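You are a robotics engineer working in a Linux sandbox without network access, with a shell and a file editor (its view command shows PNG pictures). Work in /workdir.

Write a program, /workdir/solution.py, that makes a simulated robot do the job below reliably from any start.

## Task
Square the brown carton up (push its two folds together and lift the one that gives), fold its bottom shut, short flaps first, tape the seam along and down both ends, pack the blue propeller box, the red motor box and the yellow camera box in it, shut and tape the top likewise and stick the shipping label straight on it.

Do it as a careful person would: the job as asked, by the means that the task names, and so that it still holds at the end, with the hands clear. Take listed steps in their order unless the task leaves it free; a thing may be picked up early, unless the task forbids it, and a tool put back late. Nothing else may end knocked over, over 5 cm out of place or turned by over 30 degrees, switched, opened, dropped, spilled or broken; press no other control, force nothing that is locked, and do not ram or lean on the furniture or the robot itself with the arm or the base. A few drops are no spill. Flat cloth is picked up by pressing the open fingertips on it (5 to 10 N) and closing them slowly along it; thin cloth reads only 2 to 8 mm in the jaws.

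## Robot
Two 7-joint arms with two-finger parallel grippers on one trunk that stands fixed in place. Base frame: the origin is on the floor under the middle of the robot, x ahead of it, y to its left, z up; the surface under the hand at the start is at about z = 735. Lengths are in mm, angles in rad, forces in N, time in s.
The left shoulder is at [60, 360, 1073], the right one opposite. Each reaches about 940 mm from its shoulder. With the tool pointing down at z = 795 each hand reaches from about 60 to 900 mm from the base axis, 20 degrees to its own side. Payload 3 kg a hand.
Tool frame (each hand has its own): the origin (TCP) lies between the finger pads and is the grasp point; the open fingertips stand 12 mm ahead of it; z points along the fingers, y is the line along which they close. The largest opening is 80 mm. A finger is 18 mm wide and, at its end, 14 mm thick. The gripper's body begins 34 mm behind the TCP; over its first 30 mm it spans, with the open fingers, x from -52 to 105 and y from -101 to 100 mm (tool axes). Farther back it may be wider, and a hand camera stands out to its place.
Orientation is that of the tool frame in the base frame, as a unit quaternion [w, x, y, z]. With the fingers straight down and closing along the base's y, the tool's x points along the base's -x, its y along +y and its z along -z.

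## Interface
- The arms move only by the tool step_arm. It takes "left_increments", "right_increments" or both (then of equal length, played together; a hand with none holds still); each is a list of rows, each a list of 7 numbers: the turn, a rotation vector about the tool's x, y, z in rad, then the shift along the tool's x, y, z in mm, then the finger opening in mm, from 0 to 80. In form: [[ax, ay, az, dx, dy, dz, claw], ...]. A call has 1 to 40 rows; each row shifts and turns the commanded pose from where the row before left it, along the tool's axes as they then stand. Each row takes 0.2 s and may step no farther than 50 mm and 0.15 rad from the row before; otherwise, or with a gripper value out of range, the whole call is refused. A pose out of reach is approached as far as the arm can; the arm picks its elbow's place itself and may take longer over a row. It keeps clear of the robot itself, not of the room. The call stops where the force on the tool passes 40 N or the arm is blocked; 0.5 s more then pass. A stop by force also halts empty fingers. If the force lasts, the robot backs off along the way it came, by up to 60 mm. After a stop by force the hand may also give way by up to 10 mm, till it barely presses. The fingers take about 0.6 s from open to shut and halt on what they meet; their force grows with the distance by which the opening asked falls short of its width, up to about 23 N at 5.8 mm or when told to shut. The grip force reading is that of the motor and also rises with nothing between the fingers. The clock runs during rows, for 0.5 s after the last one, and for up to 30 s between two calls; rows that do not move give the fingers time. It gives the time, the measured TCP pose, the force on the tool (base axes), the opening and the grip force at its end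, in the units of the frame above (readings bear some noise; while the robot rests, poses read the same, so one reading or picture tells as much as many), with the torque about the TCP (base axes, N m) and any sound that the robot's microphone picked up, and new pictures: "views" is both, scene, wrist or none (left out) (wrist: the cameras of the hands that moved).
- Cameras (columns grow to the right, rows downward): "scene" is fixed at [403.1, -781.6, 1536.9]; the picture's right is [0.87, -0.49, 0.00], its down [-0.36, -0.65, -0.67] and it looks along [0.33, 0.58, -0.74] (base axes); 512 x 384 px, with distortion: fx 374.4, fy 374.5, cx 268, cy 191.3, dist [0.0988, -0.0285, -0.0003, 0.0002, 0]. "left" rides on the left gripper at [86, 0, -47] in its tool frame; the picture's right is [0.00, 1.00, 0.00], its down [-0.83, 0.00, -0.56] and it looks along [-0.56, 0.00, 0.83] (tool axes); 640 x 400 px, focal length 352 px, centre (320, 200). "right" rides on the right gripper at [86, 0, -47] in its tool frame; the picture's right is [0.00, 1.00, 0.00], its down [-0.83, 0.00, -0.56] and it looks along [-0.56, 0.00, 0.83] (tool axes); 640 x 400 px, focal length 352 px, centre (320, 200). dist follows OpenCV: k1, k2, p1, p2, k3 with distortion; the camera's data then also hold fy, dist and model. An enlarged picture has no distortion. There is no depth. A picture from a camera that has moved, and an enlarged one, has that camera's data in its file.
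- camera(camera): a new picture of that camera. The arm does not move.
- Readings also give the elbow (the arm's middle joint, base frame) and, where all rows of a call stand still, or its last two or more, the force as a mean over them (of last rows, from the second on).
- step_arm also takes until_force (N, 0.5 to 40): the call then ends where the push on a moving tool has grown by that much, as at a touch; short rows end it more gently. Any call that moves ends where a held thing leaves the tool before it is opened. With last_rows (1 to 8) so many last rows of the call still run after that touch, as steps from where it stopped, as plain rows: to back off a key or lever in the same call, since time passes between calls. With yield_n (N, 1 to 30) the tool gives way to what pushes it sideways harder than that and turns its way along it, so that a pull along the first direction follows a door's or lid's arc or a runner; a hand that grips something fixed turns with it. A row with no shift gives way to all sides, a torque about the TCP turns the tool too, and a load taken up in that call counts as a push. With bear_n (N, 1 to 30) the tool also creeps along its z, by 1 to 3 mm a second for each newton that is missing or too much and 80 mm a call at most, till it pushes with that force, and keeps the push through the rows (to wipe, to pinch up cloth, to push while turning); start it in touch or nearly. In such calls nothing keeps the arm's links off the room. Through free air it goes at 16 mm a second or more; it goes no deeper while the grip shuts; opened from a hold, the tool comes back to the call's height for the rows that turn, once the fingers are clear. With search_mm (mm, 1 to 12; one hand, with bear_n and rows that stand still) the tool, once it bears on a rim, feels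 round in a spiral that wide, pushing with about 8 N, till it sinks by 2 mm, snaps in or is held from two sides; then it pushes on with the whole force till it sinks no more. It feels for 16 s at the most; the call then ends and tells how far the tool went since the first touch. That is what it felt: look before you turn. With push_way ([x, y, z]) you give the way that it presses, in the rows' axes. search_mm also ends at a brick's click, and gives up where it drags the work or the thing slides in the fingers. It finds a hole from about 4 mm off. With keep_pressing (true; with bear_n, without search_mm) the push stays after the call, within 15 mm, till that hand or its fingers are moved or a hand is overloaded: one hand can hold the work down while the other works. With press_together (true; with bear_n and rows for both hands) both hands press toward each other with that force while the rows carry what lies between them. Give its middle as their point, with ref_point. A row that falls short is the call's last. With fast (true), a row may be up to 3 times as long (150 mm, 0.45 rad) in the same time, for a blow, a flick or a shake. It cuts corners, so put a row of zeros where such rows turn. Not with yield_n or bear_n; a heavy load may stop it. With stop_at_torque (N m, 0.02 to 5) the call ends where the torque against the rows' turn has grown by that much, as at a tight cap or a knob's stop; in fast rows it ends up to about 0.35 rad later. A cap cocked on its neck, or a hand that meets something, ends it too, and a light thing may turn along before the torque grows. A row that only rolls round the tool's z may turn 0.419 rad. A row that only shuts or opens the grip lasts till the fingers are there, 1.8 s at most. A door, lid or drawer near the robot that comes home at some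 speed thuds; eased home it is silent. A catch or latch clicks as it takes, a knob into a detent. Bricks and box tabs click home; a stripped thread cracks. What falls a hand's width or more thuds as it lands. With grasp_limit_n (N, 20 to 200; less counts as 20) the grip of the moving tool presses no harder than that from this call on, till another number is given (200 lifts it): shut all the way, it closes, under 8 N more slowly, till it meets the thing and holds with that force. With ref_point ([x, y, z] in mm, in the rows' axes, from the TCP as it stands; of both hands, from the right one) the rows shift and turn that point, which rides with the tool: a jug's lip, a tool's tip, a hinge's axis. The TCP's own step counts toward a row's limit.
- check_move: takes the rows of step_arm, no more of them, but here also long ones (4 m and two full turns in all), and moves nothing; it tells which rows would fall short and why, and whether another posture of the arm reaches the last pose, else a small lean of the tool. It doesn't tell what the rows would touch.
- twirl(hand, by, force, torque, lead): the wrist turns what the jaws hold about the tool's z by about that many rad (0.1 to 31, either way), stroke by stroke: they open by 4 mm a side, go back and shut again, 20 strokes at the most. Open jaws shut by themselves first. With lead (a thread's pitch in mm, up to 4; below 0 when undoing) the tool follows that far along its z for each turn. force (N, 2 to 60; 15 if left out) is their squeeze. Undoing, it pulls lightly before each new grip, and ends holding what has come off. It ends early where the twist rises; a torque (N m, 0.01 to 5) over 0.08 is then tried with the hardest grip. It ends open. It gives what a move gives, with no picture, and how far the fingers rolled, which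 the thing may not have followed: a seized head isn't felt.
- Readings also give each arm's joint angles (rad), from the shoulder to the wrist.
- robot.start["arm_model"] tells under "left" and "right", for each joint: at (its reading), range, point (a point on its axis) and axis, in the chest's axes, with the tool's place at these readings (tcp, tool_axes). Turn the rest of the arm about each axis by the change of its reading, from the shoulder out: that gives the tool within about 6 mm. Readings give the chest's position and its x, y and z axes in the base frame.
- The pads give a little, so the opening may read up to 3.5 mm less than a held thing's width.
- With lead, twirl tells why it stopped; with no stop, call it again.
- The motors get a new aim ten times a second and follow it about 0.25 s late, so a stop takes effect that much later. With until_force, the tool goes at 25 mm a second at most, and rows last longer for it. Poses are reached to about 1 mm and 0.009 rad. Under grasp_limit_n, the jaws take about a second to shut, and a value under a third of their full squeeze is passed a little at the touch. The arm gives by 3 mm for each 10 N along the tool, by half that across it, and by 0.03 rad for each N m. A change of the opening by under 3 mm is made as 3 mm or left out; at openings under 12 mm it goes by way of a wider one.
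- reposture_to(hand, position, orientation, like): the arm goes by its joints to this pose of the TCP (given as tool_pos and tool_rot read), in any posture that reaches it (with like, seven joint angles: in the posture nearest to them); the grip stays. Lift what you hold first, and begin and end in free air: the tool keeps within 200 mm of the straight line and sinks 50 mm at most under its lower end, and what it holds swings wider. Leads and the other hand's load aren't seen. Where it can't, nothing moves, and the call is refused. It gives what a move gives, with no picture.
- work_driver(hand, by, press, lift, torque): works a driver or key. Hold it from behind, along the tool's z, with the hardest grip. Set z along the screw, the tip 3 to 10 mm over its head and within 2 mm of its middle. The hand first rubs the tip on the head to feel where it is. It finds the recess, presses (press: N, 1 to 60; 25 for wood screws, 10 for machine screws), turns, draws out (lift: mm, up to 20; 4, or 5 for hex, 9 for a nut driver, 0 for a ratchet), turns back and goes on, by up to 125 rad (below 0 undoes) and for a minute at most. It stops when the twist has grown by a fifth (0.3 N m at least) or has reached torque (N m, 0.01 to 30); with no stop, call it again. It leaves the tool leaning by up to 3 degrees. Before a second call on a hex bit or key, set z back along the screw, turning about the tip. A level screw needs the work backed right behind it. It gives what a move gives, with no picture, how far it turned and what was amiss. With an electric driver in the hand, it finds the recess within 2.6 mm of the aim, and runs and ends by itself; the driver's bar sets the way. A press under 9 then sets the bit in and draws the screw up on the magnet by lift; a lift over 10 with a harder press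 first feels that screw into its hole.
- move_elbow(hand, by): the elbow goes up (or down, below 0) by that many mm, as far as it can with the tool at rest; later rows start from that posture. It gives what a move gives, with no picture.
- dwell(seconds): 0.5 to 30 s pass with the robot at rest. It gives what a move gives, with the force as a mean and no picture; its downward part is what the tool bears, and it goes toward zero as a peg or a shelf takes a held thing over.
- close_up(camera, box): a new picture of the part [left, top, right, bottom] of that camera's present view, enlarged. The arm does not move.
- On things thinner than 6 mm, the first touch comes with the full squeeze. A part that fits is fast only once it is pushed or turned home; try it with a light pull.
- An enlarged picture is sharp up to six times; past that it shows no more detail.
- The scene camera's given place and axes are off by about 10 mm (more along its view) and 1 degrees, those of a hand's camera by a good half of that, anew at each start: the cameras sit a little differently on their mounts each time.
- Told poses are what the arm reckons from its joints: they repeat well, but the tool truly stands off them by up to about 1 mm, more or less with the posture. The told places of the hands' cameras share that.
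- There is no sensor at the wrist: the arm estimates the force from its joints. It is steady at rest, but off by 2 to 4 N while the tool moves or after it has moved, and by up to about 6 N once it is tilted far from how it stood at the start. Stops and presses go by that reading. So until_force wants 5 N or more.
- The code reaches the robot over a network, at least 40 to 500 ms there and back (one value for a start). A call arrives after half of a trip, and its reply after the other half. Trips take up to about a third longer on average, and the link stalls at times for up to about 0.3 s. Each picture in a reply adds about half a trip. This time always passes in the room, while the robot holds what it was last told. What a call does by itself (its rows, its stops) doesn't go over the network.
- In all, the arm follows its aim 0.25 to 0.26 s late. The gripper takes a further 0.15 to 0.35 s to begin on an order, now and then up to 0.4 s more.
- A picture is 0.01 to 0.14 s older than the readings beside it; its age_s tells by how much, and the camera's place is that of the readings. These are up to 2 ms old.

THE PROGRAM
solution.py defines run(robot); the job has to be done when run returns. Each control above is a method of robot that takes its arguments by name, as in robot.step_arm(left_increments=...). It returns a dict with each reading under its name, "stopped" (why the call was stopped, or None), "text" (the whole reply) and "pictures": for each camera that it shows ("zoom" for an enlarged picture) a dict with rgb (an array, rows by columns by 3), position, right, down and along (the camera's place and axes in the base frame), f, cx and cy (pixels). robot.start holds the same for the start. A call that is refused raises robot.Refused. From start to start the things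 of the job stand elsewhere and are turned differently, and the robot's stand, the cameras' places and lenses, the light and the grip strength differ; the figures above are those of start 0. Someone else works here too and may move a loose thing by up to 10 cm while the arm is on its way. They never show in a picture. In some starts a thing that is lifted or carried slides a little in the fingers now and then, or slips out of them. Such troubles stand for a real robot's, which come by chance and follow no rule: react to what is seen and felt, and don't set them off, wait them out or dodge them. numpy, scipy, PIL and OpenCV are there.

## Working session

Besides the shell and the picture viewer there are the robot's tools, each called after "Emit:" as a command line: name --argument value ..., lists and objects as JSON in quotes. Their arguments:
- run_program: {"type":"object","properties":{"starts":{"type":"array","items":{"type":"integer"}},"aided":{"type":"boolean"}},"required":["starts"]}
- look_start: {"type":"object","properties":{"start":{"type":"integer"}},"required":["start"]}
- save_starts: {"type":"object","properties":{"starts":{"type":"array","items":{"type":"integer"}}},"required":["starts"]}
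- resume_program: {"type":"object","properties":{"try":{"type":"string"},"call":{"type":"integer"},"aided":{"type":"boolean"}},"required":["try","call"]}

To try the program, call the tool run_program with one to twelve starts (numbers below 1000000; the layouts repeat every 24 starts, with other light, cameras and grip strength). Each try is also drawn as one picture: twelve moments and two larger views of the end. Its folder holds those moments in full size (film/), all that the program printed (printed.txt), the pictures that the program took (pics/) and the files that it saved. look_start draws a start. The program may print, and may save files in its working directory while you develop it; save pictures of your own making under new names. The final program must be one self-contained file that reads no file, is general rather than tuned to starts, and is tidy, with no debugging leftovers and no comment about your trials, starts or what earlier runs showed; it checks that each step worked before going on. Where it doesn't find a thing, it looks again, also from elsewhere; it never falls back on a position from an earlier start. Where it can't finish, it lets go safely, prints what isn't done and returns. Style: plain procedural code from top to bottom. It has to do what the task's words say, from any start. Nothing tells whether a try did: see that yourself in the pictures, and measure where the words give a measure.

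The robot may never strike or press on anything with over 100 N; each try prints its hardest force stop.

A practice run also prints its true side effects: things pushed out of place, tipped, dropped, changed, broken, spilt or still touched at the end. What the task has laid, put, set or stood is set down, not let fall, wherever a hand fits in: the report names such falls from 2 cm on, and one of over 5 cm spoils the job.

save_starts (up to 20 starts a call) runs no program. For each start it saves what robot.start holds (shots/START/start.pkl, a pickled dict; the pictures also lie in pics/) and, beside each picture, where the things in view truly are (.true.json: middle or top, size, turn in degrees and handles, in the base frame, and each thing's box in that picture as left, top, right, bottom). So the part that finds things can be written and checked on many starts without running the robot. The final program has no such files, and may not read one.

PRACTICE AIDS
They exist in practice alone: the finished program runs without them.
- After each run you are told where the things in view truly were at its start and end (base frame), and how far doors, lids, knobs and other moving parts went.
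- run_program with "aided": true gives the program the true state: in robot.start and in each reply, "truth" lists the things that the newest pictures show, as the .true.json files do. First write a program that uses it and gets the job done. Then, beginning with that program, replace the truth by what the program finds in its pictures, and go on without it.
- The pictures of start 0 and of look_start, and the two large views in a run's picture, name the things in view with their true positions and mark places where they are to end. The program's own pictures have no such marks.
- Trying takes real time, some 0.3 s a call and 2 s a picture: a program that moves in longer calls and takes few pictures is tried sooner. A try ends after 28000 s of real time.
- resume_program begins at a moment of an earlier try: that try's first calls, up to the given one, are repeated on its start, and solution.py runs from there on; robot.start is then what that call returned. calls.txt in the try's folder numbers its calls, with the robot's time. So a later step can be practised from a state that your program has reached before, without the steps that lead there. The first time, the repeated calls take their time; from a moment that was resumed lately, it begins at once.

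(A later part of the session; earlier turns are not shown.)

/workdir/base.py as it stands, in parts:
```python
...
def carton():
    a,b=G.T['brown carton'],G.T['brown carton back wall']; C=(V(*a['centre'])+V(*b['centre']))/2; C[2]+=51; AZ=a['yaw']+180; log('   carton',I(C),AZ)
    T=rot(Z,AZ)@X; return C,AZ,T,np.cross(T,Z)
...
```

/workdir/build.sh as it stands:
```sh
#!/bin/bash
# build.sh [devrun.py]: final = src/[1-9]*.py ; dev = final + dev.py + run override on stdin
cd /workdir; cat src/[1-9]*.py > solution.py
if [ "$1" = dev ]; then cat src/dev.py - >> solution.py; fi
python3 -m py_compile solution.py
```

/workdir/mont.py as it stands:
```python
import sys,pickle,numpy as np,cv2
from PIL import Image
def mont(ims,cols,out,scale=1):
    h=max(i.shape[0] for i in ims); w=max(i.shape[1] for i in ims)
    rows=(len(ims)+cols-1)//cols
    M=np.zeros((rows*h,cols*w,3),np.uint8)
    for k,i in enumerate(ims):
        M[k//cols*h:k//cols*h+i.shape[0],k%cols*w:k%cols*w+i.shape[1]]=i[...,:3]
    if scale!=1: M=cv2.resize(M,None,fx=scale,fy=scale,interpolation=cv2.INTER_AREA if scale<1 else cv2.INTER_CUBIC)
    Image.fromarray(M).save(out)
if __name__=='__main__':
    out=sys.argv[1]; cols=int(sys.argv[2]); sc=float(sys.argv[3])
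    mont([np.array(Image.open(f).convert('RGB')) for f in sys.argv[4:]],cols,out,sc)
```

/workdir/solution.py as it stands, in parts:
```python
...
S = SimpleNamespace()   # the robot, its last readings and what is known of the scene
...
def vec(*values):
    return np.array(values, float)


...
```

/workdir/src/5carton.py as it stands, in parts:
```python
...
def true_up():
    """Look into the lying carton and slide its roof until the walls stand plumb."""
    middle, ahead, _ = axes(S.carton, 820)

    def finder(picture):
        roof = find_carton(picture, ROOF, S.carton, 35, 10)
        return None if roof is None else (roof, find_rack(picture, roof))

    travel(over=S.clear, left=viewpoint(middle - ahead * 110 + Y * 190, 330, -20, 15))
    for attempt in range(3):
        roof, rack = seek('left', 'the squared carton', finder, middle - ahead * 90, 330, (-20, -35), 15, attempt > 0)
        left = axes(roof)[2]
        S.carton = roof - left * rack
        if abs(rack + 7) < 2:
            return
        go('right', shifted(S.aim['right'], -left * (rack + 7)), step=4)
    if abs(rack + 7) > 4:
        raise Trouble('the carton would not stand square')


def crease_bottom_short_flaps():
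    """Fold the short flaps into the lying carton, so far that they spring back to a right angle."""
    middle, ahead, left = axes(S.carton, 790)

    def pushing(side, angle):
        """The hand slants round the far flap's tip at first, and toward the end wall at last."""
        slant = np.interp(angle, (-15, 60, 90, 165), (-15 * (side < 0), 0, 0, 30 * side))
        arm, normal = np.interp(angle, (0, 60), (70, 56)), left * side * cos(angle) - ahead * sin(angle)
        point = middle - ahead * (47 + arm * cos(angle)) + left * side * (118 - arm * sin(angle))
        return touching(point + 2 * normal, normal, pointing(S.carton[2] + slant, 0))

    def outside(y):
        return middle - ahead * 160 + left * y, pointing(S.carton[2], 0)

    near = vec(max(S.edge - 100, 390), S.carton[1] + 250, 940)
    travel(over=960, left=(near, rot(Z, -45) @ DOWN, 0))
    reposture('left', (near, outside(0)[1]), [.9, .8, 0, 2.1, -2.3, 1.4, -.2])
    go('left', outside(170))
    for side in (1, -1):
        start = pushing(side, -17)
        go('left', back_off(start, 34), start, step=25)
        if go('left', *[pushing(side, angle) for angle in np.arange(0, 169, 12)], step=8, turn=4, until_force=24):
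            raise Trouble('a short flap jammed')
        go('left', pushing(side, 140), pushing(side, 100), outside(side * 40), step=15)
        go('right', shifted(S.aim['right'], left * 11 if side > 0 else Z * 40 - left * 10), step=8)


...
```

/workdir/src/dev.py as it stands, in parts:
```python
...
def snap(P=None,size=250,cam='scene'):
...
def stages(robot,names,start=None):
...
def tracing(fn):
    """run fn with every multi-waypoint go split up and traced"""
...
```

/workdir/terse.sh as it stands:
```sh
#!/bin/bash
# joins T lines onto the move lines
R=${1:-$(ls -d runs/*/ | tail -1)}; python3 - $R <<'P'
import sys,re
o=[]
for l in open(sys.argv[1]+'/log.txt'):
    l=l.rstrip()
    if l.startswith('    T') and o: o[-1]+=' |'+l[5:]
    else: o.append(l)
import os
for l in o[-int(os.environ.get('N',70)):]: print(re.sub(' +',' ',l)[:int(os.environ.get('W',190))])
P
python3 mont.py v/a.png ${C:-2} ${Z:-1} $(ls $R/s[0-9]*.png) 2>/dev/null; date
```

```bash
cd /workdir && cat src/4boxes.py
```

```text
# ---------------------------------------------------------------- survey

REST = {'left': (vec(420, 300, SAFE), DOWN, 80), 'right': (vec(420, -480, SAFE), DOWN, 80)}


def rest(*hands):
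    travel(**{hand: REST[hand] for hand in hands})


def survey():
    """Calibrate the cameras, find everything and choose where to work."""
    views = [((vec(400, 150, 1190), rot(Y, -8) @ DOWN), (vec(400, -430, 1190), rot(Y, -8) @ DOWN)),
             ((vec(620, 260, 1080), rot(Z, -90) @ DOWN), (vec(620, -440, 1080), rot(Z, 90) @ DOWN)),
             ((vec(620, 100, 1000), rot(Z, 45) @ DOWN), (vec(620, -340, 1000), rot(Z, -45) @ DOWN))]
    pictures = {hand: [] for hand in HANDS}
    for left, right in views:
        travel(over=0, left=left, right=right)
        for hand in HANDS:
            pictures[hand].append(photograph(hand))
    calibrate(pictures['left'] + pictures['right'])
    S.edge, S.end = find_table(pictures['left'][1], pictures['left'][0])
    S.clear = 900

    def first(hand, what, finder, y):
        for picture in pictures[hand]:
            found = finder(picture)
            if found is not None:
                return found
        return seek(hand, what, finder, vec(S.edge + 220, y, TABLE), 420)

    S.boxes = {colour: first('left', f'the {colour} box', lambda p: find_box(p, colour), 120) for colour in BOXES}
    S.label = first('left', 'the label', find_label, 120)
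    S.gun = first('right', 'the tape gun', find_gun, -560)
    S.carton = first('right', 'the carton', lambda p: find_carton(p, FLAT, vec(S.edge + 190, -170, 0), 150, 40), -250)
    roll = placed(S.gun[None], vec(35, 10, 0)[None])[0, 0]
    S.lying = vec(S.edge + 85, max(-135, roll[1] + 378), 0)
    choose_work_place()


# ---------------------------------------------------------------- handling the boxes

# How each box is held for packing: the hand's lean, and how far from the box's middle it grips.
HOLDS = {'blue': (10, 18), 'red': (10, -15), 'yellow': (20, 6)}


def hand_points(opening):
    """Points on the outside of the fingers, the gripper's body and its camera, in tool axes."""
    half = opening / 2
    points = [(x, s * y, z) for x in (-10, 10) for s in (-1, 1) for y, z in ((half, 12), (half + 14, 12), (half + 26, -8))]
    points += [(x, y, z) for x in (-19, 19) for y in np.linspace(-102, 102, 9) for z in (-34, -100)]
    points += [(x, y, z) for x in (-52, 80, 115) for y in (-17, 17) for z in (-45, -85)]
    return np.array(points + [(50 * cos(a), 50 * sin(a), z) for a in range(0, 360, 45) for z in (-112, -160, -200)])


def gap(points, solids):
    """The least distance from points to solids, each a place, half a length, half a width and a top."""
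    least = np.inf
    for place, length, breadth, top in solids:
        local = (points - vec(*place[:2], top)) @ rot(Z, place[2])
        outside = np.stack([np.abs(local[..., 0]) - length, np.abs(local[..., 1]) - breadth, local[..., 2]], -1)
        least = np.minimum(least, (np.linalg.norm(np.maximum(outside, 0), axis=-1) + np.minimum(outside.max(-1), 0)).min(-1))
    return least


def feeder():
    return vec(*placed(S.label[None], vec(14, 0, 0)[None])[0, 0, :2], S.label[2]), 73, 60, 812


def obstacles(but, packing):
    """What stands around a box: the feeder, the other boxes and, for packing, the open carton."""
    solids = [feeder()] + [(place, size[0] / 2, size[1] / 2, TABLE + size[2]) for colour, (place, size) in S.boxes.items() if colour != but]
    return solids + [(S.standing, 125, 110, 870), (S.standing, 125, 140, 925)] * packing


def reach(hand, p, R):
    """How far the wrist is from the shoulder, measured level."""
    return np.linalg.norm((p - 207 * R[:, 2] - SHOULDER[hand])[:2])


def best_grasp(colour, place, size, packing):
    """The roomiest way for the left hand to take a box, or None: a waypoint, the yaw, tilt and offset of the hold."""
    tilt, offset = HOLDS[colour]
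    ways = [(tilt, offset)] if packing else [(t, o * (size[0] / 2 - 18)) for t in (0, 10, -10, 20, -20) for o in (0, -.7, .7)]
    solids, opening, options = obstacles(colour, packing), min(size[1] + 20, 80), []
    for yaw in (place[2], place[2] + 180):
        for tilt, offset in ways:
            for roll in (0, -6, 6, -12, 12):
                R = rot(Z, yaw) @ rot(X, roll) @ rot(Y, tilt) @ DOWN
                p = vec(*place[:2], TABLE + size[2] - 3) + rot(Z, yaw) @ X * offset
                room = gap(p + hand_points(opening) @ R.T, solids)
                far = reach('left', p, R)
                twist = wrap(yaw - bearing(p - SHOULDER['left']) + 45)
                if room > 4 and far < 775 and abs(twist) < 150:
                    cost = abs(roll) + (abs(tilt) + abs(offset)) / 4 * (not packing) + abs(twist) / 40
                    options.append((min(room, 20) - cost - max(far - 740, 0) / 3, (p, R, opening), (yaw, tilt, offset)))
    return max(options, key=lambda option: option[0])[1:] if options else None


def held_at(place, z, hold):
    """The pose that brings the held box level to a place, its top at height z."""
    _, tilt, offset = hold
    return vec(*place[:2], z - 3) + rot(Z, place[2]) @ X * offset, rot(Z, place[2]) @ rot(Y, tilt) @ DOWN


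def look_for_box(colour, here=False):
    target = vec(*S.boxes[colour][0][:2], TABLE)
    S.boxes[colour] = seek('left', f'the {colour} box', lambda p: find_box(p, colour), target, 330, here=here)


def take_box(colour, packing):
    """Pick a box up with the left hand and tell how it is held; None if there is no way to take it so."""
    for attempt in range(6):
        place, size = S.boxes[colour]
        grasp = best_grasp(colour, place, size, packing)
        if grasp is None:
            return None
        travel(over=S.clear, left=shifted(grasp[0], Z * 130))
        look_for_box(colour, here=True)
        if np.linalg.norm(S.boxes[colour][0][:2] - place[:2]) > 15:
            continue
        grasp = best_grasp(colour, *S.boxes[colour], packing)
        if grasp is None:
            return None
        travel(over=S.aim['left'][0][2], left=shifted(grasp[0], Z * 45))
        if not go('left', grasp[0], step=12, until_force=12) and holds(grip('left', 0), colour):
            go('left', shifted(S.aim['left'], Z * 30), step=15)
            if holds(width('left'), colour):
                return grasp[1]
        let_go(colour)
    raise Trouble(f'the {colour} box could not be picked up')


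def holds(opening, colour):
    return abs(opening + 1 - S.boxes[colour][1][1]) < 5


def let_go(colour):
    grip('left', min(S.boxes[colour][1][1] + 16, 80))
    go('left', shifted(S.aim['left'], Z * 90))


def outline(place, size):
    return placed(place[None], grid(np.linspace(-.5, .5, 7) * size[0], np.linspace(-.5, .5, 3) * size[1], TABLE).reshape(-1, 3))[0]


def out_of_the_way(colour, place, size):
    points = outline(place, size)
    return points[:, 1].min() > S.lying[1] + 215 and best_grasp(colour, place, size, True) is not None


def parking_spot(colour):
    place, size = S.boxes[colour]
    spots = []
    for x in np.arange(S.edge + 40, S.edge + 300, 15):
        for y in np.arange(S.lying[1] + 240, S.end - 30, 15):
            for yaw in (0, 90):
                points = outline(vec(x, y, yaw), size)
                room = min(gap(points, obstacles(colour, False)) - 40, points[:, 0].min() - S.edge - 12,
                           S.end - 12 - points[:, 1].max())
                if room > 0:
                    spots.append((min(room, 10) + min(y, 260) / 8 - np.linalg.norm(vec(x, y) - place[:2]) / 40, vec(x, y, yaw)))
    for _, spot in sorted(spots, key=lambda s: -s[0]):
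        if out_of_the_way(colour, spot, size):
            return spot
    raise Trouble(f'there is no room to put the {colour} box aside')


def put_aside(colour):
    """Move a box to where it is clear of the work and easy to take."""
    for attempt in range(4):
        if out_of_the_way(colour, *S.boxes[colour]):
            return
        hold = take_box(colour, False)
        if hold is None:
            raise Trouble(f'the {colour} box is out of reach')
        spot, size = parking_spot(colour), S.boxes[colour][1]
        spot[2] = -45 + wrap(spot[2] + 45, 180) if abs(hold[0]) > 0 else spot[2]
        goal = held_at(spot, TABLE + size[2], hold)
        try:
            travel(over=S.clear - 40, left=shifted(goal, Z * 20))
            go('left', shifted(goal, Z * .5), step=8, until_force=12)
            S.boxes[colour] = (spot, size)
        except Trouble:
            if holds(width('left'), colour):
                raise
        let_go(colour)
        look_for_box(colour, here=True)
    raise Trouble(f'the {colour} box could not be put aside')


def clear_the_table():
    rest('right')
    for colour in sorted(S.boxes, key=lambda c: -S.boxes[c][0][1]):
        put_aside(colour)
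```

```bash
cd /workdir && cat runs/047_start19/log.txt | cut -c1-200; sed -n '/^def crease_bottom_short_flaps/,/^def stand_bottom_up/p' runs/045_start19/solution.py; cat runs/045_start19/log.txt | cut -c1-200 | head -50
```

```text
#67 l(390,157,942) e(0,0,2) F(2,1,1) g0  
#68 l(390,157,940) e(0,-1,0) F(-1,-1,-1) g0 j4!0.05  
#69 l(389,81,789) e(0,1,-1) F(-1,-1,-2) g0  
#70 l(424,64,790) e(0,0,0) F(-2,-1,-2) g0  
#71 l(484,-35,787) e(-68,-28,-3) F(-1,-2,-1) g0 stopped in row 22 (left hand): the force on the tool changed by as much as was asked; the  
FAIL Trouble('a short flap jammed') [('crease_bottom_short_flaps', 837)]
    q [ 0.86  0.79  0.17  2.17 -2.17  1.54 -0.24] [ 0.91  0.21 -0.46  2.24  0.12  0.7   0.4 ]
   snap s01
    T (598,-130,738,-94,2) fbF=-4 ftF=2 lbF=36 lW=81
def crease_bottom_short_flaps():
    """Fold the short flaps into the lying carton, so far that they spring back to a right angle."""
    middle, ahead, left = axes(S.carton, 792)

    def tip(x, y, opening=0, slant=0):
        R = pointing(S.carton[2] + slant, 0)
        return middle + ahead * x + left * y - R[:, 2] * 12, R, opening

    def pushing(side, angle):
        off, arm = 2 + 14 * abs(cos(angle)), np.interp(angle, (0, 60), (70, 55))
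        return tip(-47 - arm * cos(angle) - off * sin(angle), side * (118 - arm * sin(angle) + off * cos(angle)),
                   slant=min(angle - 60, 0) / 5 * (side < 0))

    def crease(side):
        start = pushing(side, -17)
        go('left', shifted(start, -start[1][:, 2] * 34), start, step=25)
        go('left', *[pushing(side, angle) for angle in range(0, 136, 15)], step=10)
        go('left', shifted(pushing(side, 135), -ahead * 40), tip(-145, side * 40), step=15)

    near = vec(max(S.edge - 100, 390), S.carton[1] + 250, 940)
    travel(over=960, left=(near, rot(Z, -45) @ DOWN, 0))
    reposture('left', (near, tip(0, 0)[1]), [.9, .8, 0, 2.1, -2.3, 1.4, -.2])
    go('left', tip(-170, 170))
    crease(1)
    go('right', shifted(S.aim['right'], left * 13), step=4)
    crease(-1)
    go('right', shifted(S.aim['right'], -left * 6), step=4)
    go('left', tip(-145, 0, 80), tip(-145, 0, 80), tip(-145, 0, 80), tip(-40, 0, 80), step=25)
    go('left', tip(50, 0, 80), step=8)
    grip('left', 0)
    go('left', tip(-20, 0), tip(-170, 0), step=15)
    go('right', shifted(S.aim['right'], Z * 40 - left * 10), step=10)


def stand_bottom_up():
#67 l(390,157,942) e(0,0,2) F(2,1,1) g0  
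#68 l(390,157,940) e(0,0,0) F(-1,-2,-1) g0 j4!0.05  
#69 l(367,81,792) e(0,0,0) F(-1,-1,-2) g0  
#70 l(429,64,792) e(1,1,0) F(-2,-2,-2) g0  
#71 l(518,-25,792) e(-2,-4,0) F(-4,-8,-3) g0  
#72 l(391,-50,791) e(1,0,-1) F(-2,-2,-1) g0  
#73 r(551,-106,924) e(5,1,12) F(6,-4,20) g80  
#74 l(424,-242,792) e(1,-1,0) F(-1,-1,-1) g0  
#75 l(516,-162,791) e(0,1,-1) F(-5,2,1) g0  
#76 l(391,-130,792) e(2,0,0) F(-1,-2,-2) g0  
#77 r(550,-111,924) e(5,1,12) F(4,-1,20) g80  
#78 l(495,-92,792) e(1,0,0) F(-3,-2,-3) g80  
#79 l(582,-94,791) e(-3,-1,-1) F(-9,-1,0) g80  
#80 l(584,-94,791) e(-1,0,-1) F(-6,-2,0) g0  
#81 l(366,-89,792) e(2,0,0) F(0,-1,-2) g0  
#82 r(547,-123,954) e(1,0,2) F(2,0,0) g80  
    T (549,-94,737,-91,0) lbF=86 lW=88 rbF=82
   carton est [546.7 -92.7  -1. ] q0.50 true front ([549.0, -94.0, 737.0], -91.0) back [549.0, -101.0, 910.0]
== crease_bottom_short_flaps call 83 t=225
#84 r(547,-169,1152) e(1,0,2) F(1,-1,2) g80  
#86 r(420,-480,1091) e(0,0,1) F(1,-1,1) g80  
#87 l(365,-99,908) e(2,0,0) F(-1,-1,-1) g50  
#88 l(440,-100,908) e(2,0,0) F(-2,-2,-1) g50  
#89 l(440,-101,910) e(2,0,1) F(-2,-2,3) g3  
#90 l(630,-43,1001) e(2,1,0) F(0,0,0) g3  
#91 l(630,-44,983) e(1,-1,2) F(-2,-1,6) g3  
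#92 l(630,-44,983) e(2,-1,2) F(-1,-1,1) g30  
#93 l(630,-43,1040) e(2,0,0) F(1,0,1) g30  
    T (608,-217,871,-4,90) lbF=86 lW=88 rbF=82
   carton est [ 622. -130.   -4.] q0.62 true front ([608.0, -217.0, 871.0], -4.0) back [627.0, -44.0, 871.0]
== stand_bottom_up call 94 t=255
    q [ 0.01  0.65  0.83  1.44 -0.49  1.27  0.81] [ 0.32 -0.65 -0.57  2.54 -0.36  1.19 -0.01]
#95 l(635,23,997) e(2,0,-1) F(2,2,2) g0 r(612,-283,1000) e(0,0,2) F(0,-1,-1) g0  
#96 l(632,-15,973) e(2,0,-1) F(1,2,2) g0 r(614,-244,976) e(0,0,2) F(0,-2,0) g0  
#97 l(637,-55,979) e(12,38,36) F(1,6,4) g0 r(621,-209,979) e(2,-41,37) F(0,-5,1) g0 stopped in row 12 (right hand): the force on the tool passed its limit at 43 N (the readin stops so far: 1, the hard
FAIL Trouble('a move ended early: stopped in row 12 (right hand): the force on the tool passed its limit at 43 N (the readings are from after the stop); the commanded pose is now the measured one') [(
    q [-0.39  0.82  1.06  1.85  0.57  0.49  1.4 ] [ 0.6   0.29 -0.61  2.13  1.34  1.22  0.84]
   snap s01
    T (612,-214,871,-5,90) bbF=27 fbF=22 lbF=86 lW=90
```

```bash
cd /workdir && sed -n '/^def run/,$p' runs/047_start19/solution.py; cat runs/047_start19/calls.txt | tail -8 | cut -c1-400; ls runs/047_start19 runs/047_start19/film; python3 mont.py v/a.png 4 0.6 $(ls runs/047_start19/film/* | tail -8)
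```

```text
def run(robot): stages(robot,[choose_work_place,'crease_bottom_short_flaps','stand_bottom_up',joints,'shut_bottom',sn,'take_gun',joints,'tape_bottom',sn,'put_gun_back',lambda:thing('red tape gun')],'/workdir/runs/044_start19/mark_true_up.pkl')
65 175.7 s camera
66 177.7 s camera
67 181.2 s step_arm
68 185.3 s reposture_to
69 187.0 s step_arm
70 188.6 s step_arm
71 195.4 s step_arm
72 195.8 s camera
runs/047_start19:
calls.txt
film
film.png
log.txt
pics
pics.pkl
printed.txt
s01.png
solution.py

runs/047_start19/film:
00_176s.png
01_176s.png
02_178s.png
03_178s.png
04_178s.png
05_189s.png
06_189s.png
07_196s.png
08_196s.png
09_196s.png
10_196s.png
11_196s.png
```

View /workdir/v/a.png

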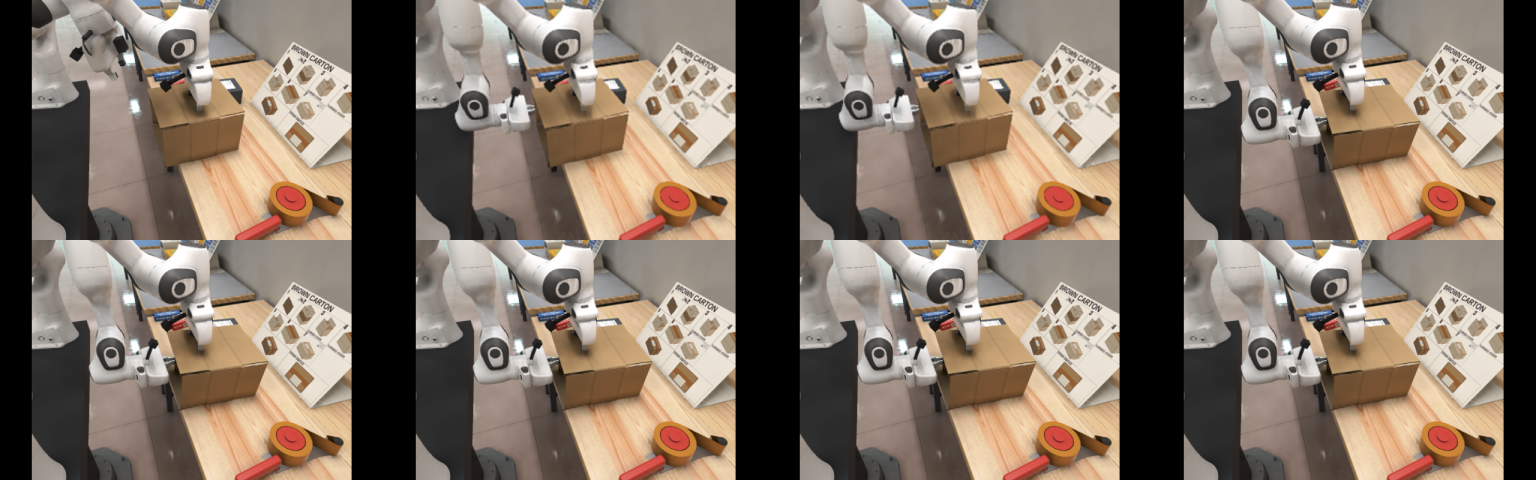

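```bash
cd /workdir && ./build.sh dev <<'E'
def run(robot): stages(robot,[choose_work_place,lambda:tracing(crease_bottom_short_flaps)],'/workdir/runs/044_start19/mark_true_up.pkl')
E
```

```text
(no output)
```

Emit:
resume_program --try "044" --call 66 --aided true

```text
refused: try: one of 036_start19, 037_start19, 038_start19, 039_start19, 040_start19, 041_start19, 042_start19, 043_start19, 044_start19, 045_start19, 046_start19, 047_start19
```

```bash
cd /workdir && ./terse.sh
```

```text
#67 l(390,157,942) e(0,0,2) F(2,1,1) g0
#68 l(390,157,940) e(0,-1,0) F(-1,-1,-1) g0 j4!0.05
#69 l(389,81,789) e(0,1,-1) F(-1,-1,-2) g0
#70 l(424,64,790) e(0,0,0) F(-2,-1,-2) g0
#71 l(484,-35,787) e(-68,-28,-3) F(-1,-2,-1) g0 stopped in row 22 (left hand): the force on the tool changed by as much as was asked; the
FAIL Trouble('a short flap jammed') [('crease_bottom_short_flaps', 837)]
 q [ 0.86 0.79 0.17 2.17 -2.17 1.54 -0.24] [ 0.91 0.21 -0.46 2.24 0.12 0.7 0.4 ]
 snap s01 | (598,-130,738,-94,2) fbF=-4 ftF=2 lbF=36 lW=81
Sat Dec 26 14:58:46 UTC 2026
```

Emit:
resume_program --try "044_start19" --call 66 --aided true

```text
start 19: the program ran to its end; ended at 280 s after 88 calls; force stops 1, the hardest at 40 N; side effects: none; picture: runs/048_start19/film.png
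truly, at the start (base frame, mm): brown carton middle [684.0, -137.0, 737.0], turned -121.0 degrees; blue propeller box middle [490.0, 69.0, 750.0], turned 89.0 degrees; brown carton inside top [646.0, -114.0, 823.0], turned -121.0 degrees; red motor box middle [598.0, 295.0, 752.0], turned -165.0 degrees; yellow camera box middle [572.0, 103.0, 752.0], turned -160.0 degrees; shipping label middle [752.0, 120.0, 810.0], turned -97.0 degrees; brown carton back bottom flap middle [515.0, -233.0, 747.0], turned to 0.0 degrees (shut 90.0, open 0.0); brown carton right bottom flap middle [500.0, -265.0, 740.0], turned to -0.0 degrees (shut 90.0, open 0.0); brown carton back wall middle [596.0, -282.0, 747.0], turned to 178.0 degrees (shut 90.0, open 0.0); label feeder middle [778.0, 117.0, 772.0], turned -97.0 degrees; brown carton right wall middle [577.0, -312.0, 740.0], turned to 2.0 degrees (shut 90.0, open 0.0); brown carton front bottom flap middle [604.0, -88.0, 737.0], turned to 0.0 degrees (shut 90.0, open 0.0); brown carton left bottom flap middle [625.0, -60.0, 744.0], turned to 0.0 degrees (shut 90.0, open 0.0); brown carton left wall middle [702.0, -107.0, 744.0], turned to 2.0 degrees (shut 90.0, open 0.0); brown carton back top flap middle [676.0, -331.0, 747.0], turned to 0.0 degrees (shut 90.0, open 0.0); brown carton right top flap middle [654.0, -359.0, 740.0], turned to -0.0 degrees (shut 90.0, open 0.0)
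truly, at the end (base frame, mm): brown carton middle [657.0, -149.0, 738.0], turned -103.0 degrees; blue propeller box middle [564.0, 403.0, 750.0], turned 180.0 degrees; red motor box middle [598.0, 295.0, 752.0], turned -165.0 degrees; yellow camera box middle [729.0, 266.0, 752.0], turned -180.0 degrees; shipping label middle [752.0, 120.0, 810.0], turned -97.0 degrees; brown carton back bottom flap middle [565.0, -144.0, 912.0], turned to 1.2 degrees (shut 90.0, open 0.0); brown carton back wall middle [656.0, -166.0, 911.0], turned to 95.7 degrees (shut 90.0, open 0.0); brown carton left bottom flap middle [603.0, -51.0, 823.0], turned to 45.8 degrees (shut 90.0, open 0.0); brown carton front bottom flap middle [565.0, -127.0, 738.0], turned to -2.8 degrees (shut 90.0, open 0.0); brown carton right bottom flap middle [541.0, -256.0, 826.0], turned to -1.4 degrees (shut 90.0, open 0.0); brown carton left wall middle [685.0, -39.0, 825.0], turned to 84.3 degrees (shut 90.0, open 0.0); brown carton back top flap middle [748.0, -188.0, 909.0], turned to 0.0 degrees (shut 90.0, open 0.0); brown carton right wall middle [628.0, -276.0, 824.0], turned to 84.3 degrees (shut 90.0, open 0.0); brown carton left top flap middle [772.0, -60.0, 823.0], turned to 0.0 degrees (shut 90.0, open 0.0); brown carton right top flap middle [716.0, -297.0, 822.0], turned to -0.0 degrees (shut 90.0, open 0.0); brown carton front top flap middle [748.0, -171.0, 737.0], turned to 1.3 degrees (shut 90.0, open 0.0)
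truly, parts that move: brown carton back bottom flap turns from 90 (shut) to 0 (open) degrees: 0 at the start, -6.6 to 1.2 on the way, 1.2 at the end; brown carton right bottom flap turns from 90 (shut) to 0 (open) degrees: -0 at the start, -1.4 to -0 on the way, -1.4 at the end; brown carton back wall turns from 90 (shut) to 0 (open) degrees: 178 at the start, 85.8 to 178 on the way, 95.7 at the end; brown carton right wall turns from 90 (shut) to 0 (open) degrees: 2 at the start, 2 to 94.2 on the way, 84.3 at the end; brown carton front bottom flap turns from 90 (shut) to 0 (open) degrees: 0 at the start, -2.8 to 6.7 on the way, -2.8 at the end; brown carton left bottom flap turns from 90 (shut) to 0 (open) degrees: 0 at the start, 0 to 70.8 on the way, 45.8 at the end; brown carton left wall turns from 90 (shut) to 0 (open) degrees: 2 at the start, 2 to 94.2 on the way, 84.3 at the end; brown carton back top flap turns from 90 (shut) to 0 (open) degrees: 0 at the start, 0 to 0 on the way, 0 at the end
```

```bash
cd /workdir && ./terse.sh
```

```text
#67 l(390,158,942) e(0,0,2) F(2,0,1) g0
#68 l(390,157,940) e(0,0,0) F(-2,-2,-1) g0 j4!0.05
#69 l(389,81,790) e(-1,1,0) F(-2,-2,-1) g0 | (548,-94,737,-90,0) lW=87
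#71 l(390,65,790) e(-1,0,0) F(-3,-1,-2) g0 | (548,-94,737,-90,0) lW=87
#73 l(423,65,790) e(-1,1,0) F(-2,-2,-1) g0 | (548,-94,737,-90,0) lW=87
#75 l(420,44,790) e(0,0,0) F(-2,-1,-2) g0 | (548,-94,737,-90,0) lW=87
#77 l(422,30,790) e(-2,1,0) F(-4,1,-1) g0 | (548,-94,737,-90,0) lbF=9 lW=87
#79 l(427,18,789) e(-3,1,-1) F(-6,1,-1) g0 | (548,-94,737,-90,0) lbF=20 lW=87
#81 l(435,7,789) e(-4,0,-1) F(-7,0,-3) g0 | (548,-94,737,-91,0) lbF=32 lW=87
#83 l(445,-2,789) e(-4,-1,-1) F(-7,-1,-3) g0 | (549,-94,737,-91,0) lbF=43 lW=87
#85 l(454,-8,789) e(-5,-2,-1) F(-10,-1,-2) g0 | (549,-94,737,-91,0) lbF=53 lW=87
#87 l(463,-12,789) e(-7,0,-1) F(-15,5,4) g0 | (551,-95,737,-92,0) lbF=59 lW=87
#89 l(473,-14,788) e(-8,1,-2) F(-17,7,3) g0 | (557,-99,738,-94,1) lbF=63 lW=88
#91 l(485,-39,786) e(-8,5,-4) F(-18,16,-1) g0 | (569,-115,741,-94,5) bbF=-3 fbF=5 lbF=70 lW=93
#93 l(492,-43,786) e(-14,0,-4) F(-29,11,3) g0 | (576,-119,742,-94,7) bbF=-7 fbF=7 lbF=71 lW=94
#95 l(505,-42,788) e(-13,-3,-2) F(-1,0,-1) g0 stopped in row 2 (left hand): the force on the tool passed its limit at 40 N (the readings stops so far: 1, the hardest at 40 N | (605,-136,738,
#97 l(528,-34,790) e(-2,1,0) F(-1,-2,-1) g0 stops so far: 1, the hardest at 40 N | (613,-138,738,-100,1) fbF=-3 lbF=46 lW=84
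#99 l(538,-26,790) e(-1,1,0) F(-1,-3,-2) g0 stops so far: 1, the hardest at 40 N | (622,-140,738,-103,1) fbF=-3 lbF=46 lW=84
#101 l(546,-17,790) e(-1,0,0) F(-2,-2,-1) g0 stops so far: 1, the hardest at 40 N | (629,-142,738,-104,1) fbF=-3 lbF=46 lW=84
#103 l(551,-6,790) e(-1,0,0) F(-1,-2,-2) g0 stops so far: 1, the hardest at 40 N | (633,-142,738,-105,1) fbF=-3 lbF=46 lW=84
#105 l(535,-29,790) e(-1,1,0) F(-2,-2,-2) g0 stops so far: 1, the hardest at 40 N | (633,-142,738,-105,1) fbF=-3 lbF=46 lW=84
#107 l(496,-44,790) e(-1,0,0) F(-1,-1,-2) g0 stops so far: 1, the hardest at 40 N | (633,-142,738,-105,1) fbF=-3 lbF=46 lW=84
#109 l(387,-49,790) e(-1,1,0) F(0,-1,-2) g0 stops so far: 1, the hardest at 40 N | (633,-142,738,-105,1) fbF=-3 lbF=46 lW=84
#111 r(553,-110,927) e(8,-2,16) F(2,-2,2) g80 stops so far: 1, the hardest at 40 N | (633,-142,738,-105,1) fbF=-3 lbF=46 lW=84
#113 l(382,-232,789) e(-1,0,-1) F(-2,-2,-2) g0 stops so far: 1, the hardest at 40 N | (633,-142,738,-105,1) fbF=-3 lbF=46 lW=84
#115 l(414,-241,789) e(-2,0,-1) F(-2,-2,-1) g0 stops so far: 1, the hardest at 40 N | (633,-142,738,-105,1) fbF=-3 lbF=46 lW=84
#117 l(412,-221,790) e(-1,0,0) F(-1,-1,-1) g0 stops so far: 1, the hardest at 40 N | (633,-142,738,-105,1) fbF=-3 lbF=46 lW=84
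#119 l(416,-208,789) e(-1,0,-1) F(-1,-2,-1) g0 stops so far: 1, the hardest at 40 N | (633,-142,738,-105,1) fbF=-3 lbF=46 lW=84
#121 l(424,-196,789) e(0,0,-1) F(-1,-2,-2) g0 stops so far: 1, the hardest at 40 N | (633,-142,738,-105,1) fbF=-3 lbF=46 lW=84
#123 l(433,-186,789) e(-1,1,-1) F(-2,-1,-2) g0 stops so far: 1, the hardest at 40 N | (633,-142,738,-105,1) fbF=-3 lbF=46 lW=84
#125 l(444,-179,789) e(-1,1,-1) F(-2,-1,-1) g0 stops so far: 1, the hardest at 40 N | (633,-142,738,-105,1) fbF=-3 lbF=46 lW=84
#127 l(456,-176,790) e(-1,0,0) F(-2,-1,-1) g0 stops so far: 1, the hardest at 40 N | (633,-142,738,-105,1) fbF=-3 lbF=46 lW=84
#129 l(466,-170,790) e(-1,1,0) F(-2,-1,-1) g0 stops so far: 1, the hardest at 40 N | (633,-142,738,-105,1) fbF=-3 lbF=46 lW=84
#131 l(478,-167,790) e(-1,1,0) F(-2,-2,-1) g0 stops so far: 1, the hardest at 40 N | (633,-142,738,-105,1) fbF=-3 lbF=46 lW=84
#133 l(490,-139,790) e(-1,1,0) F(-1,-2,-1) g0 stops so far: 1, the hardest at 40 N | (633,-142,738,-105,1) fbF=-3 lbF=46 lW=84
#135 l(503,-140,790) e(-1,1,0) F(-1,-2,0) g0 stops so far: 1, the hardest at 40 N | (633,-142,738,-105,1) fbF=-3 lbF=46 lW=84
#137 l(515,-144,789) e(-1,1,-1) F(-1,0,-1) g0 stops so far: 1, the hardest at 40 N | (633,-142,738,-105,1) fbF=-3 lbF=46 lW=84
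#139 l(526,-150,790) e(-1,1,0) F(0,0,0) g0 stops so far: 1, the hardest at 40 N | (633,-142,738,-105,1) fbF=-3 lbF=46 lW=84
#141 l(536,-158,790) e(-1,0,0) F(-1,0,1) g0 stops so far: 1, the hardest at 40 N | (637,-143,738,-105,1) fbF=-3 lbF=46 lW=84
#143 l(543,-168,789) e(-1,1,-1) F(-1,0,0) g0 j5!0.13 stops so far: 1, the hardest at 40 N | (647,-146,738,-104,1) fbF=-3 lbF=46 lW=84
#145 l(549,-178,790) e(0,1,0) F(-2,0,0) g0 j5!0.08 stops so far: 1, the hardest at 40 N | (657,-149,738,-103,1) fbF=-3 lbF=46 lW=84
#147 l(533,-155,789) e(-1,1,-1) F(-1,0,0) g0 stops so far: 1, the hardest at 40 N | (657,-149,738,-103,1) fbF=-3 lbF=46 lW=84
#149 l(494,-139,790) e(-2,1,0) F(-1,-2,-2) g0 stops so far: 1, the hardest at 40 N | (657,-149,738,-103,1) fbF=-3 lbF=46 lW=84
#151 l(385,-129,789) e(-1,1,-1) F(-1,-2,0) g0 stops so far: 1, the hardest at 40 N | (657,-149,738,-103,1) fbF=-3 lbF=46 lW=84
#153 r(553,-120,967) e(7,-1,15) F(0,0,-1) g80 stops so far: 1, the hardest at 40 N | (657,-149,738,-103,1) fbF=-3 lbF=46 lW=84
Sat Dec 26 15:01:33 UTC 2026ls: cannot access 'runs/048_start19//s[0-9]*.png': No such file or directory
```

```bash
cd /workdir && for r in 038 039 040 041 042 046; do echo "== $r"; N=100 W=120 ./terse.sh runs/${r}_start19/ 2>/dev/null | grep -E 'lbF|rbF' | head -24; done; grep -n lbF runs/02[2-4]*/log.txt | head -5
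```

```text
== 038
#66 l(434,39,792) e(0,1,0) F(-1,1,-1) g0 | (548,-94,737,-90,0) lbF=9 lW=92
#68 l(432,24,793) e(1,2,1) F(-2,4,0) g0 | (547,-95,737,-89,0) lbF=18 lW=92
#70 l(435,9,793) e(2,2,1) F(-1,4,1) g0 | (545,-96,737,-89,0) lbF=33 lW=93
#72 l(441,-6,792) e(1,2,0) F(-3,4,-2) g0 | (544,-96,737,-88,0) lbF=48 lW=93
#74 l(452,-20,792) e(0,2,0) F(-3,2,-1) g0 | (544,-96,737,-88,0) lbF=63 lW=93
#76 l(467,-28,792) e(-1,2,0) F(-6,5,0) g0 | (545,-97,737,-88,0) bbF=-3 lbF=76 lW=93
 snap s01 | (545,-97,737,-88,0) bbF=-3 lbF=76 lW=93
#79 l(483,-30,792) e(-2,4,0) F(-9,12,3) g0 | (555,-100,737,-92,0) bbF=-4 lbF=78 lW=93
#81 l(492,-30,792) e(-4,4,0) F(-11,12,4) g0 | (560,-102,737,-95,0) bbF=-5 lbF=79 lW=93
#83 l(504,-28,791) e(-3,4,-1) F(-10,11,3) g0 | (567,-103,737,-98,0) bbF=-5 lbF=80 lW=93
#85 l(516,-24,792) e(-1,2,0) F(-7,8,1) g0 | (575,-102,737,-103,0) bbF=-5 lbF=80 lW=93
#87 l(409,-24,792) e(1,1,0) F(-1,-1,-1) g0 | (574,-98,737,-103,0) bbF=-3 lbF=77 lW=93
== 039
== 040
#78 r(545,-184,957) e(1,-1,2) F(1,0,-1) g80 | (499,16,738,-104,1) fbF=-2 lbF=37 lW=90 rbF=-14
 snap s01 | (499,16,738,-104,1) fbF=-2 lbF=37 lW=90 rbF=-14
 snap s02 | (499,16,738,-104,1) lbF=37 lW=90 rbF=-14
== 041
#68 l(434,42,792) e(0,0,0) F(-2,0,-1) g0 r(547,-178,924) e(2,0,9) F(-2,-2,17) g80 | (548,-94,737,-90,0) lbF=5 lW=89
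#70 l(432,28,792) e(0,1,0) F(-2,3,-1) g0 r(547,-178,924) e(2,0,9) F(-2,-3,17) g80 | (547,-94,737,-90,0) lbF=13 lW=89
#72 l(434,12,792) e(0,1,0) F(-2,3,-1) g0 r(547,-179,924) e(3,-1,9) F(-1,-3,17) g80 | (546,-95,737,-89,0) lbF=28 lW=89
#74 l(442,-2,791) e(0,2,-1) F(-2,4,-1) g0 r(547,-179,924) e(3,-1,9) F(-1,-4,17) g80 | (545,-96,737,-89,0) lbF=44 lW=90
#76 l(453,-15,792) e(-1,1,0) F(-3,3,0) g0 r(547,-179,924) e(3,-1,9) F(-1,-3,16) g80 | (545,-96,737,-89,0) lbF=60 lW=90
#78 l(468,-25,791) e(-1,1,-1) F(-4,2,0) g0 r(547,-179,924) e(3,-1,9) F(0,-3,17) g80 | (545,-96,737,-89,0) lbF=76 lW=90
 snap s01 | (545,-96,737,-89,0) lbF=76 lW=90
#81 l(485,-29,791) e(-3,0,-1) F(-5,1,0) g0 r(547,-179,924) e(3,-1,9) F(1,-3,16) g80 | (547,-96,737,-89,0) lbF=89 lW=90
#83 l(496,-29,791) e(-2,-1,-1) F(-4,-1,0) g0 r(547,-178,924) e(3,0,9) F(2,-3,16) g80 | (553,-98,737,-92,0) lbF=92 lW=90
 snap s02 | (553,-98,737,-92,0) lbF=92 lW=90
#86 l(507,-28,792) e(-2,-2,0) F(-5,-3,0) g0 r(548,-178,924) e(3,0,9) F(2,-2,16) g80 | (558,-99,737,-94,0) lbF=94 lW=91
#88 l(518,-22,791) e(-2,-2,-1) F(-4,-3,-1) g0 r(547,-178,924) e(3,0,9) F(2,-1,16) g80 | (569,-97,737,-100,0) lbF=90 lW=9
== 042
== 046
 snap s01 | (571,-96,737,-93,0) lbF=68 lW=87 rbF=66
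runs/022_start8/log.txt:7:    T (627,-77,737,-88,1) fbF=-2 lbF=40 lW=91
runs/022_start8/log.txt:10:    T (628,-77,737,-88,1) fbF=-2 lbF=40 lW=91
runs/022_start8/log.txt:12:    T (628,-77,737,-88,1) lbF=45 lW=91
runs/022_start8/log.txt:14:    T (628,-77,737,-88,1) lbF=59 lW=91
runs/022_start8/log.txt:16:    T (629,-78,737,-88,1) lbF=73 lW=91
```

```bash
cd /workdir && python3 - <<'E'
import re
p='src/5carton.py'; s=open(p).read()
s=s.replace("abs(rack + 7) < 2","abs(rack + 2) < 1.6").replace("-left * (rack + 7)","-left * (rack + 2)").replace("abs(rack + 7) > 4","abs(rack + 2) > 3")
s=s.replace("left * 11 if side > 0","left * 5 if side > 0")
open(p,'w').write(s)
E
cat runs/044_start19/log.txt | head -12 | cut -c1-150; ls runs/043_start19/*.pkl
cat >> src/dev.py <<'E'
def sn(): snap(vec(*S.carton[:2],860),260)
E
grep -n "def sn()" -r src runs/047_start19/solution.py | head
./build.sh dev <<'E'
def run(robot): stages(robot,[choose_work_place,'true_up',lambda:tracing(crease_bottom_short_flaps)],'/workdir/runs/043_start19/mark_square_up.pkl')
E
```

```text
#61 l(308,141,1033) e(0,1,1) F(1,-1,2) g80 j4!0.09  
#62 l(330,-50,1035) e(1,0,2) F(0,0,1) g80  
#64 r(548,-119,924) e(3,1,12) F(-1,-1,22) g80  
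    T (548,-94,737,-90,0) lW=87
   carton est [546.7 -92.7  -1. ] q0.50 true front ([548.0, -94.0, 737.0], -90.0) back [548.0, -102.0, 910.0]
== true_up call 66 t=175
#67 l(390,157,942) e(0,0,2) F(1,0,1) g0  
#68 l(390,157,940) e(0,0,0) F(-1,-1,-2) g0 j4!0.05  
#69 l(368,81,791) e(0,1,-1) F(-2,-1,0) g0  
    T (548,-94,737,-90,0) lW=87
#71 l(391,58,792) e(0,1,0) F(-2,-2,-1) g0  
    T (548,-94,737,-90,0) lW=87
runs/043_start19/mark_square_up.pkl
runs/043_start19/mark_true_up.pkl
runs/043_start19/pics.pkl
src/dev.py:94:def sn(): snap(vec(*S.carton[:2],860),260)
runs/047_start19/solution.py:1102:def sn(): snap([*S.carton[:2],880],230)
```

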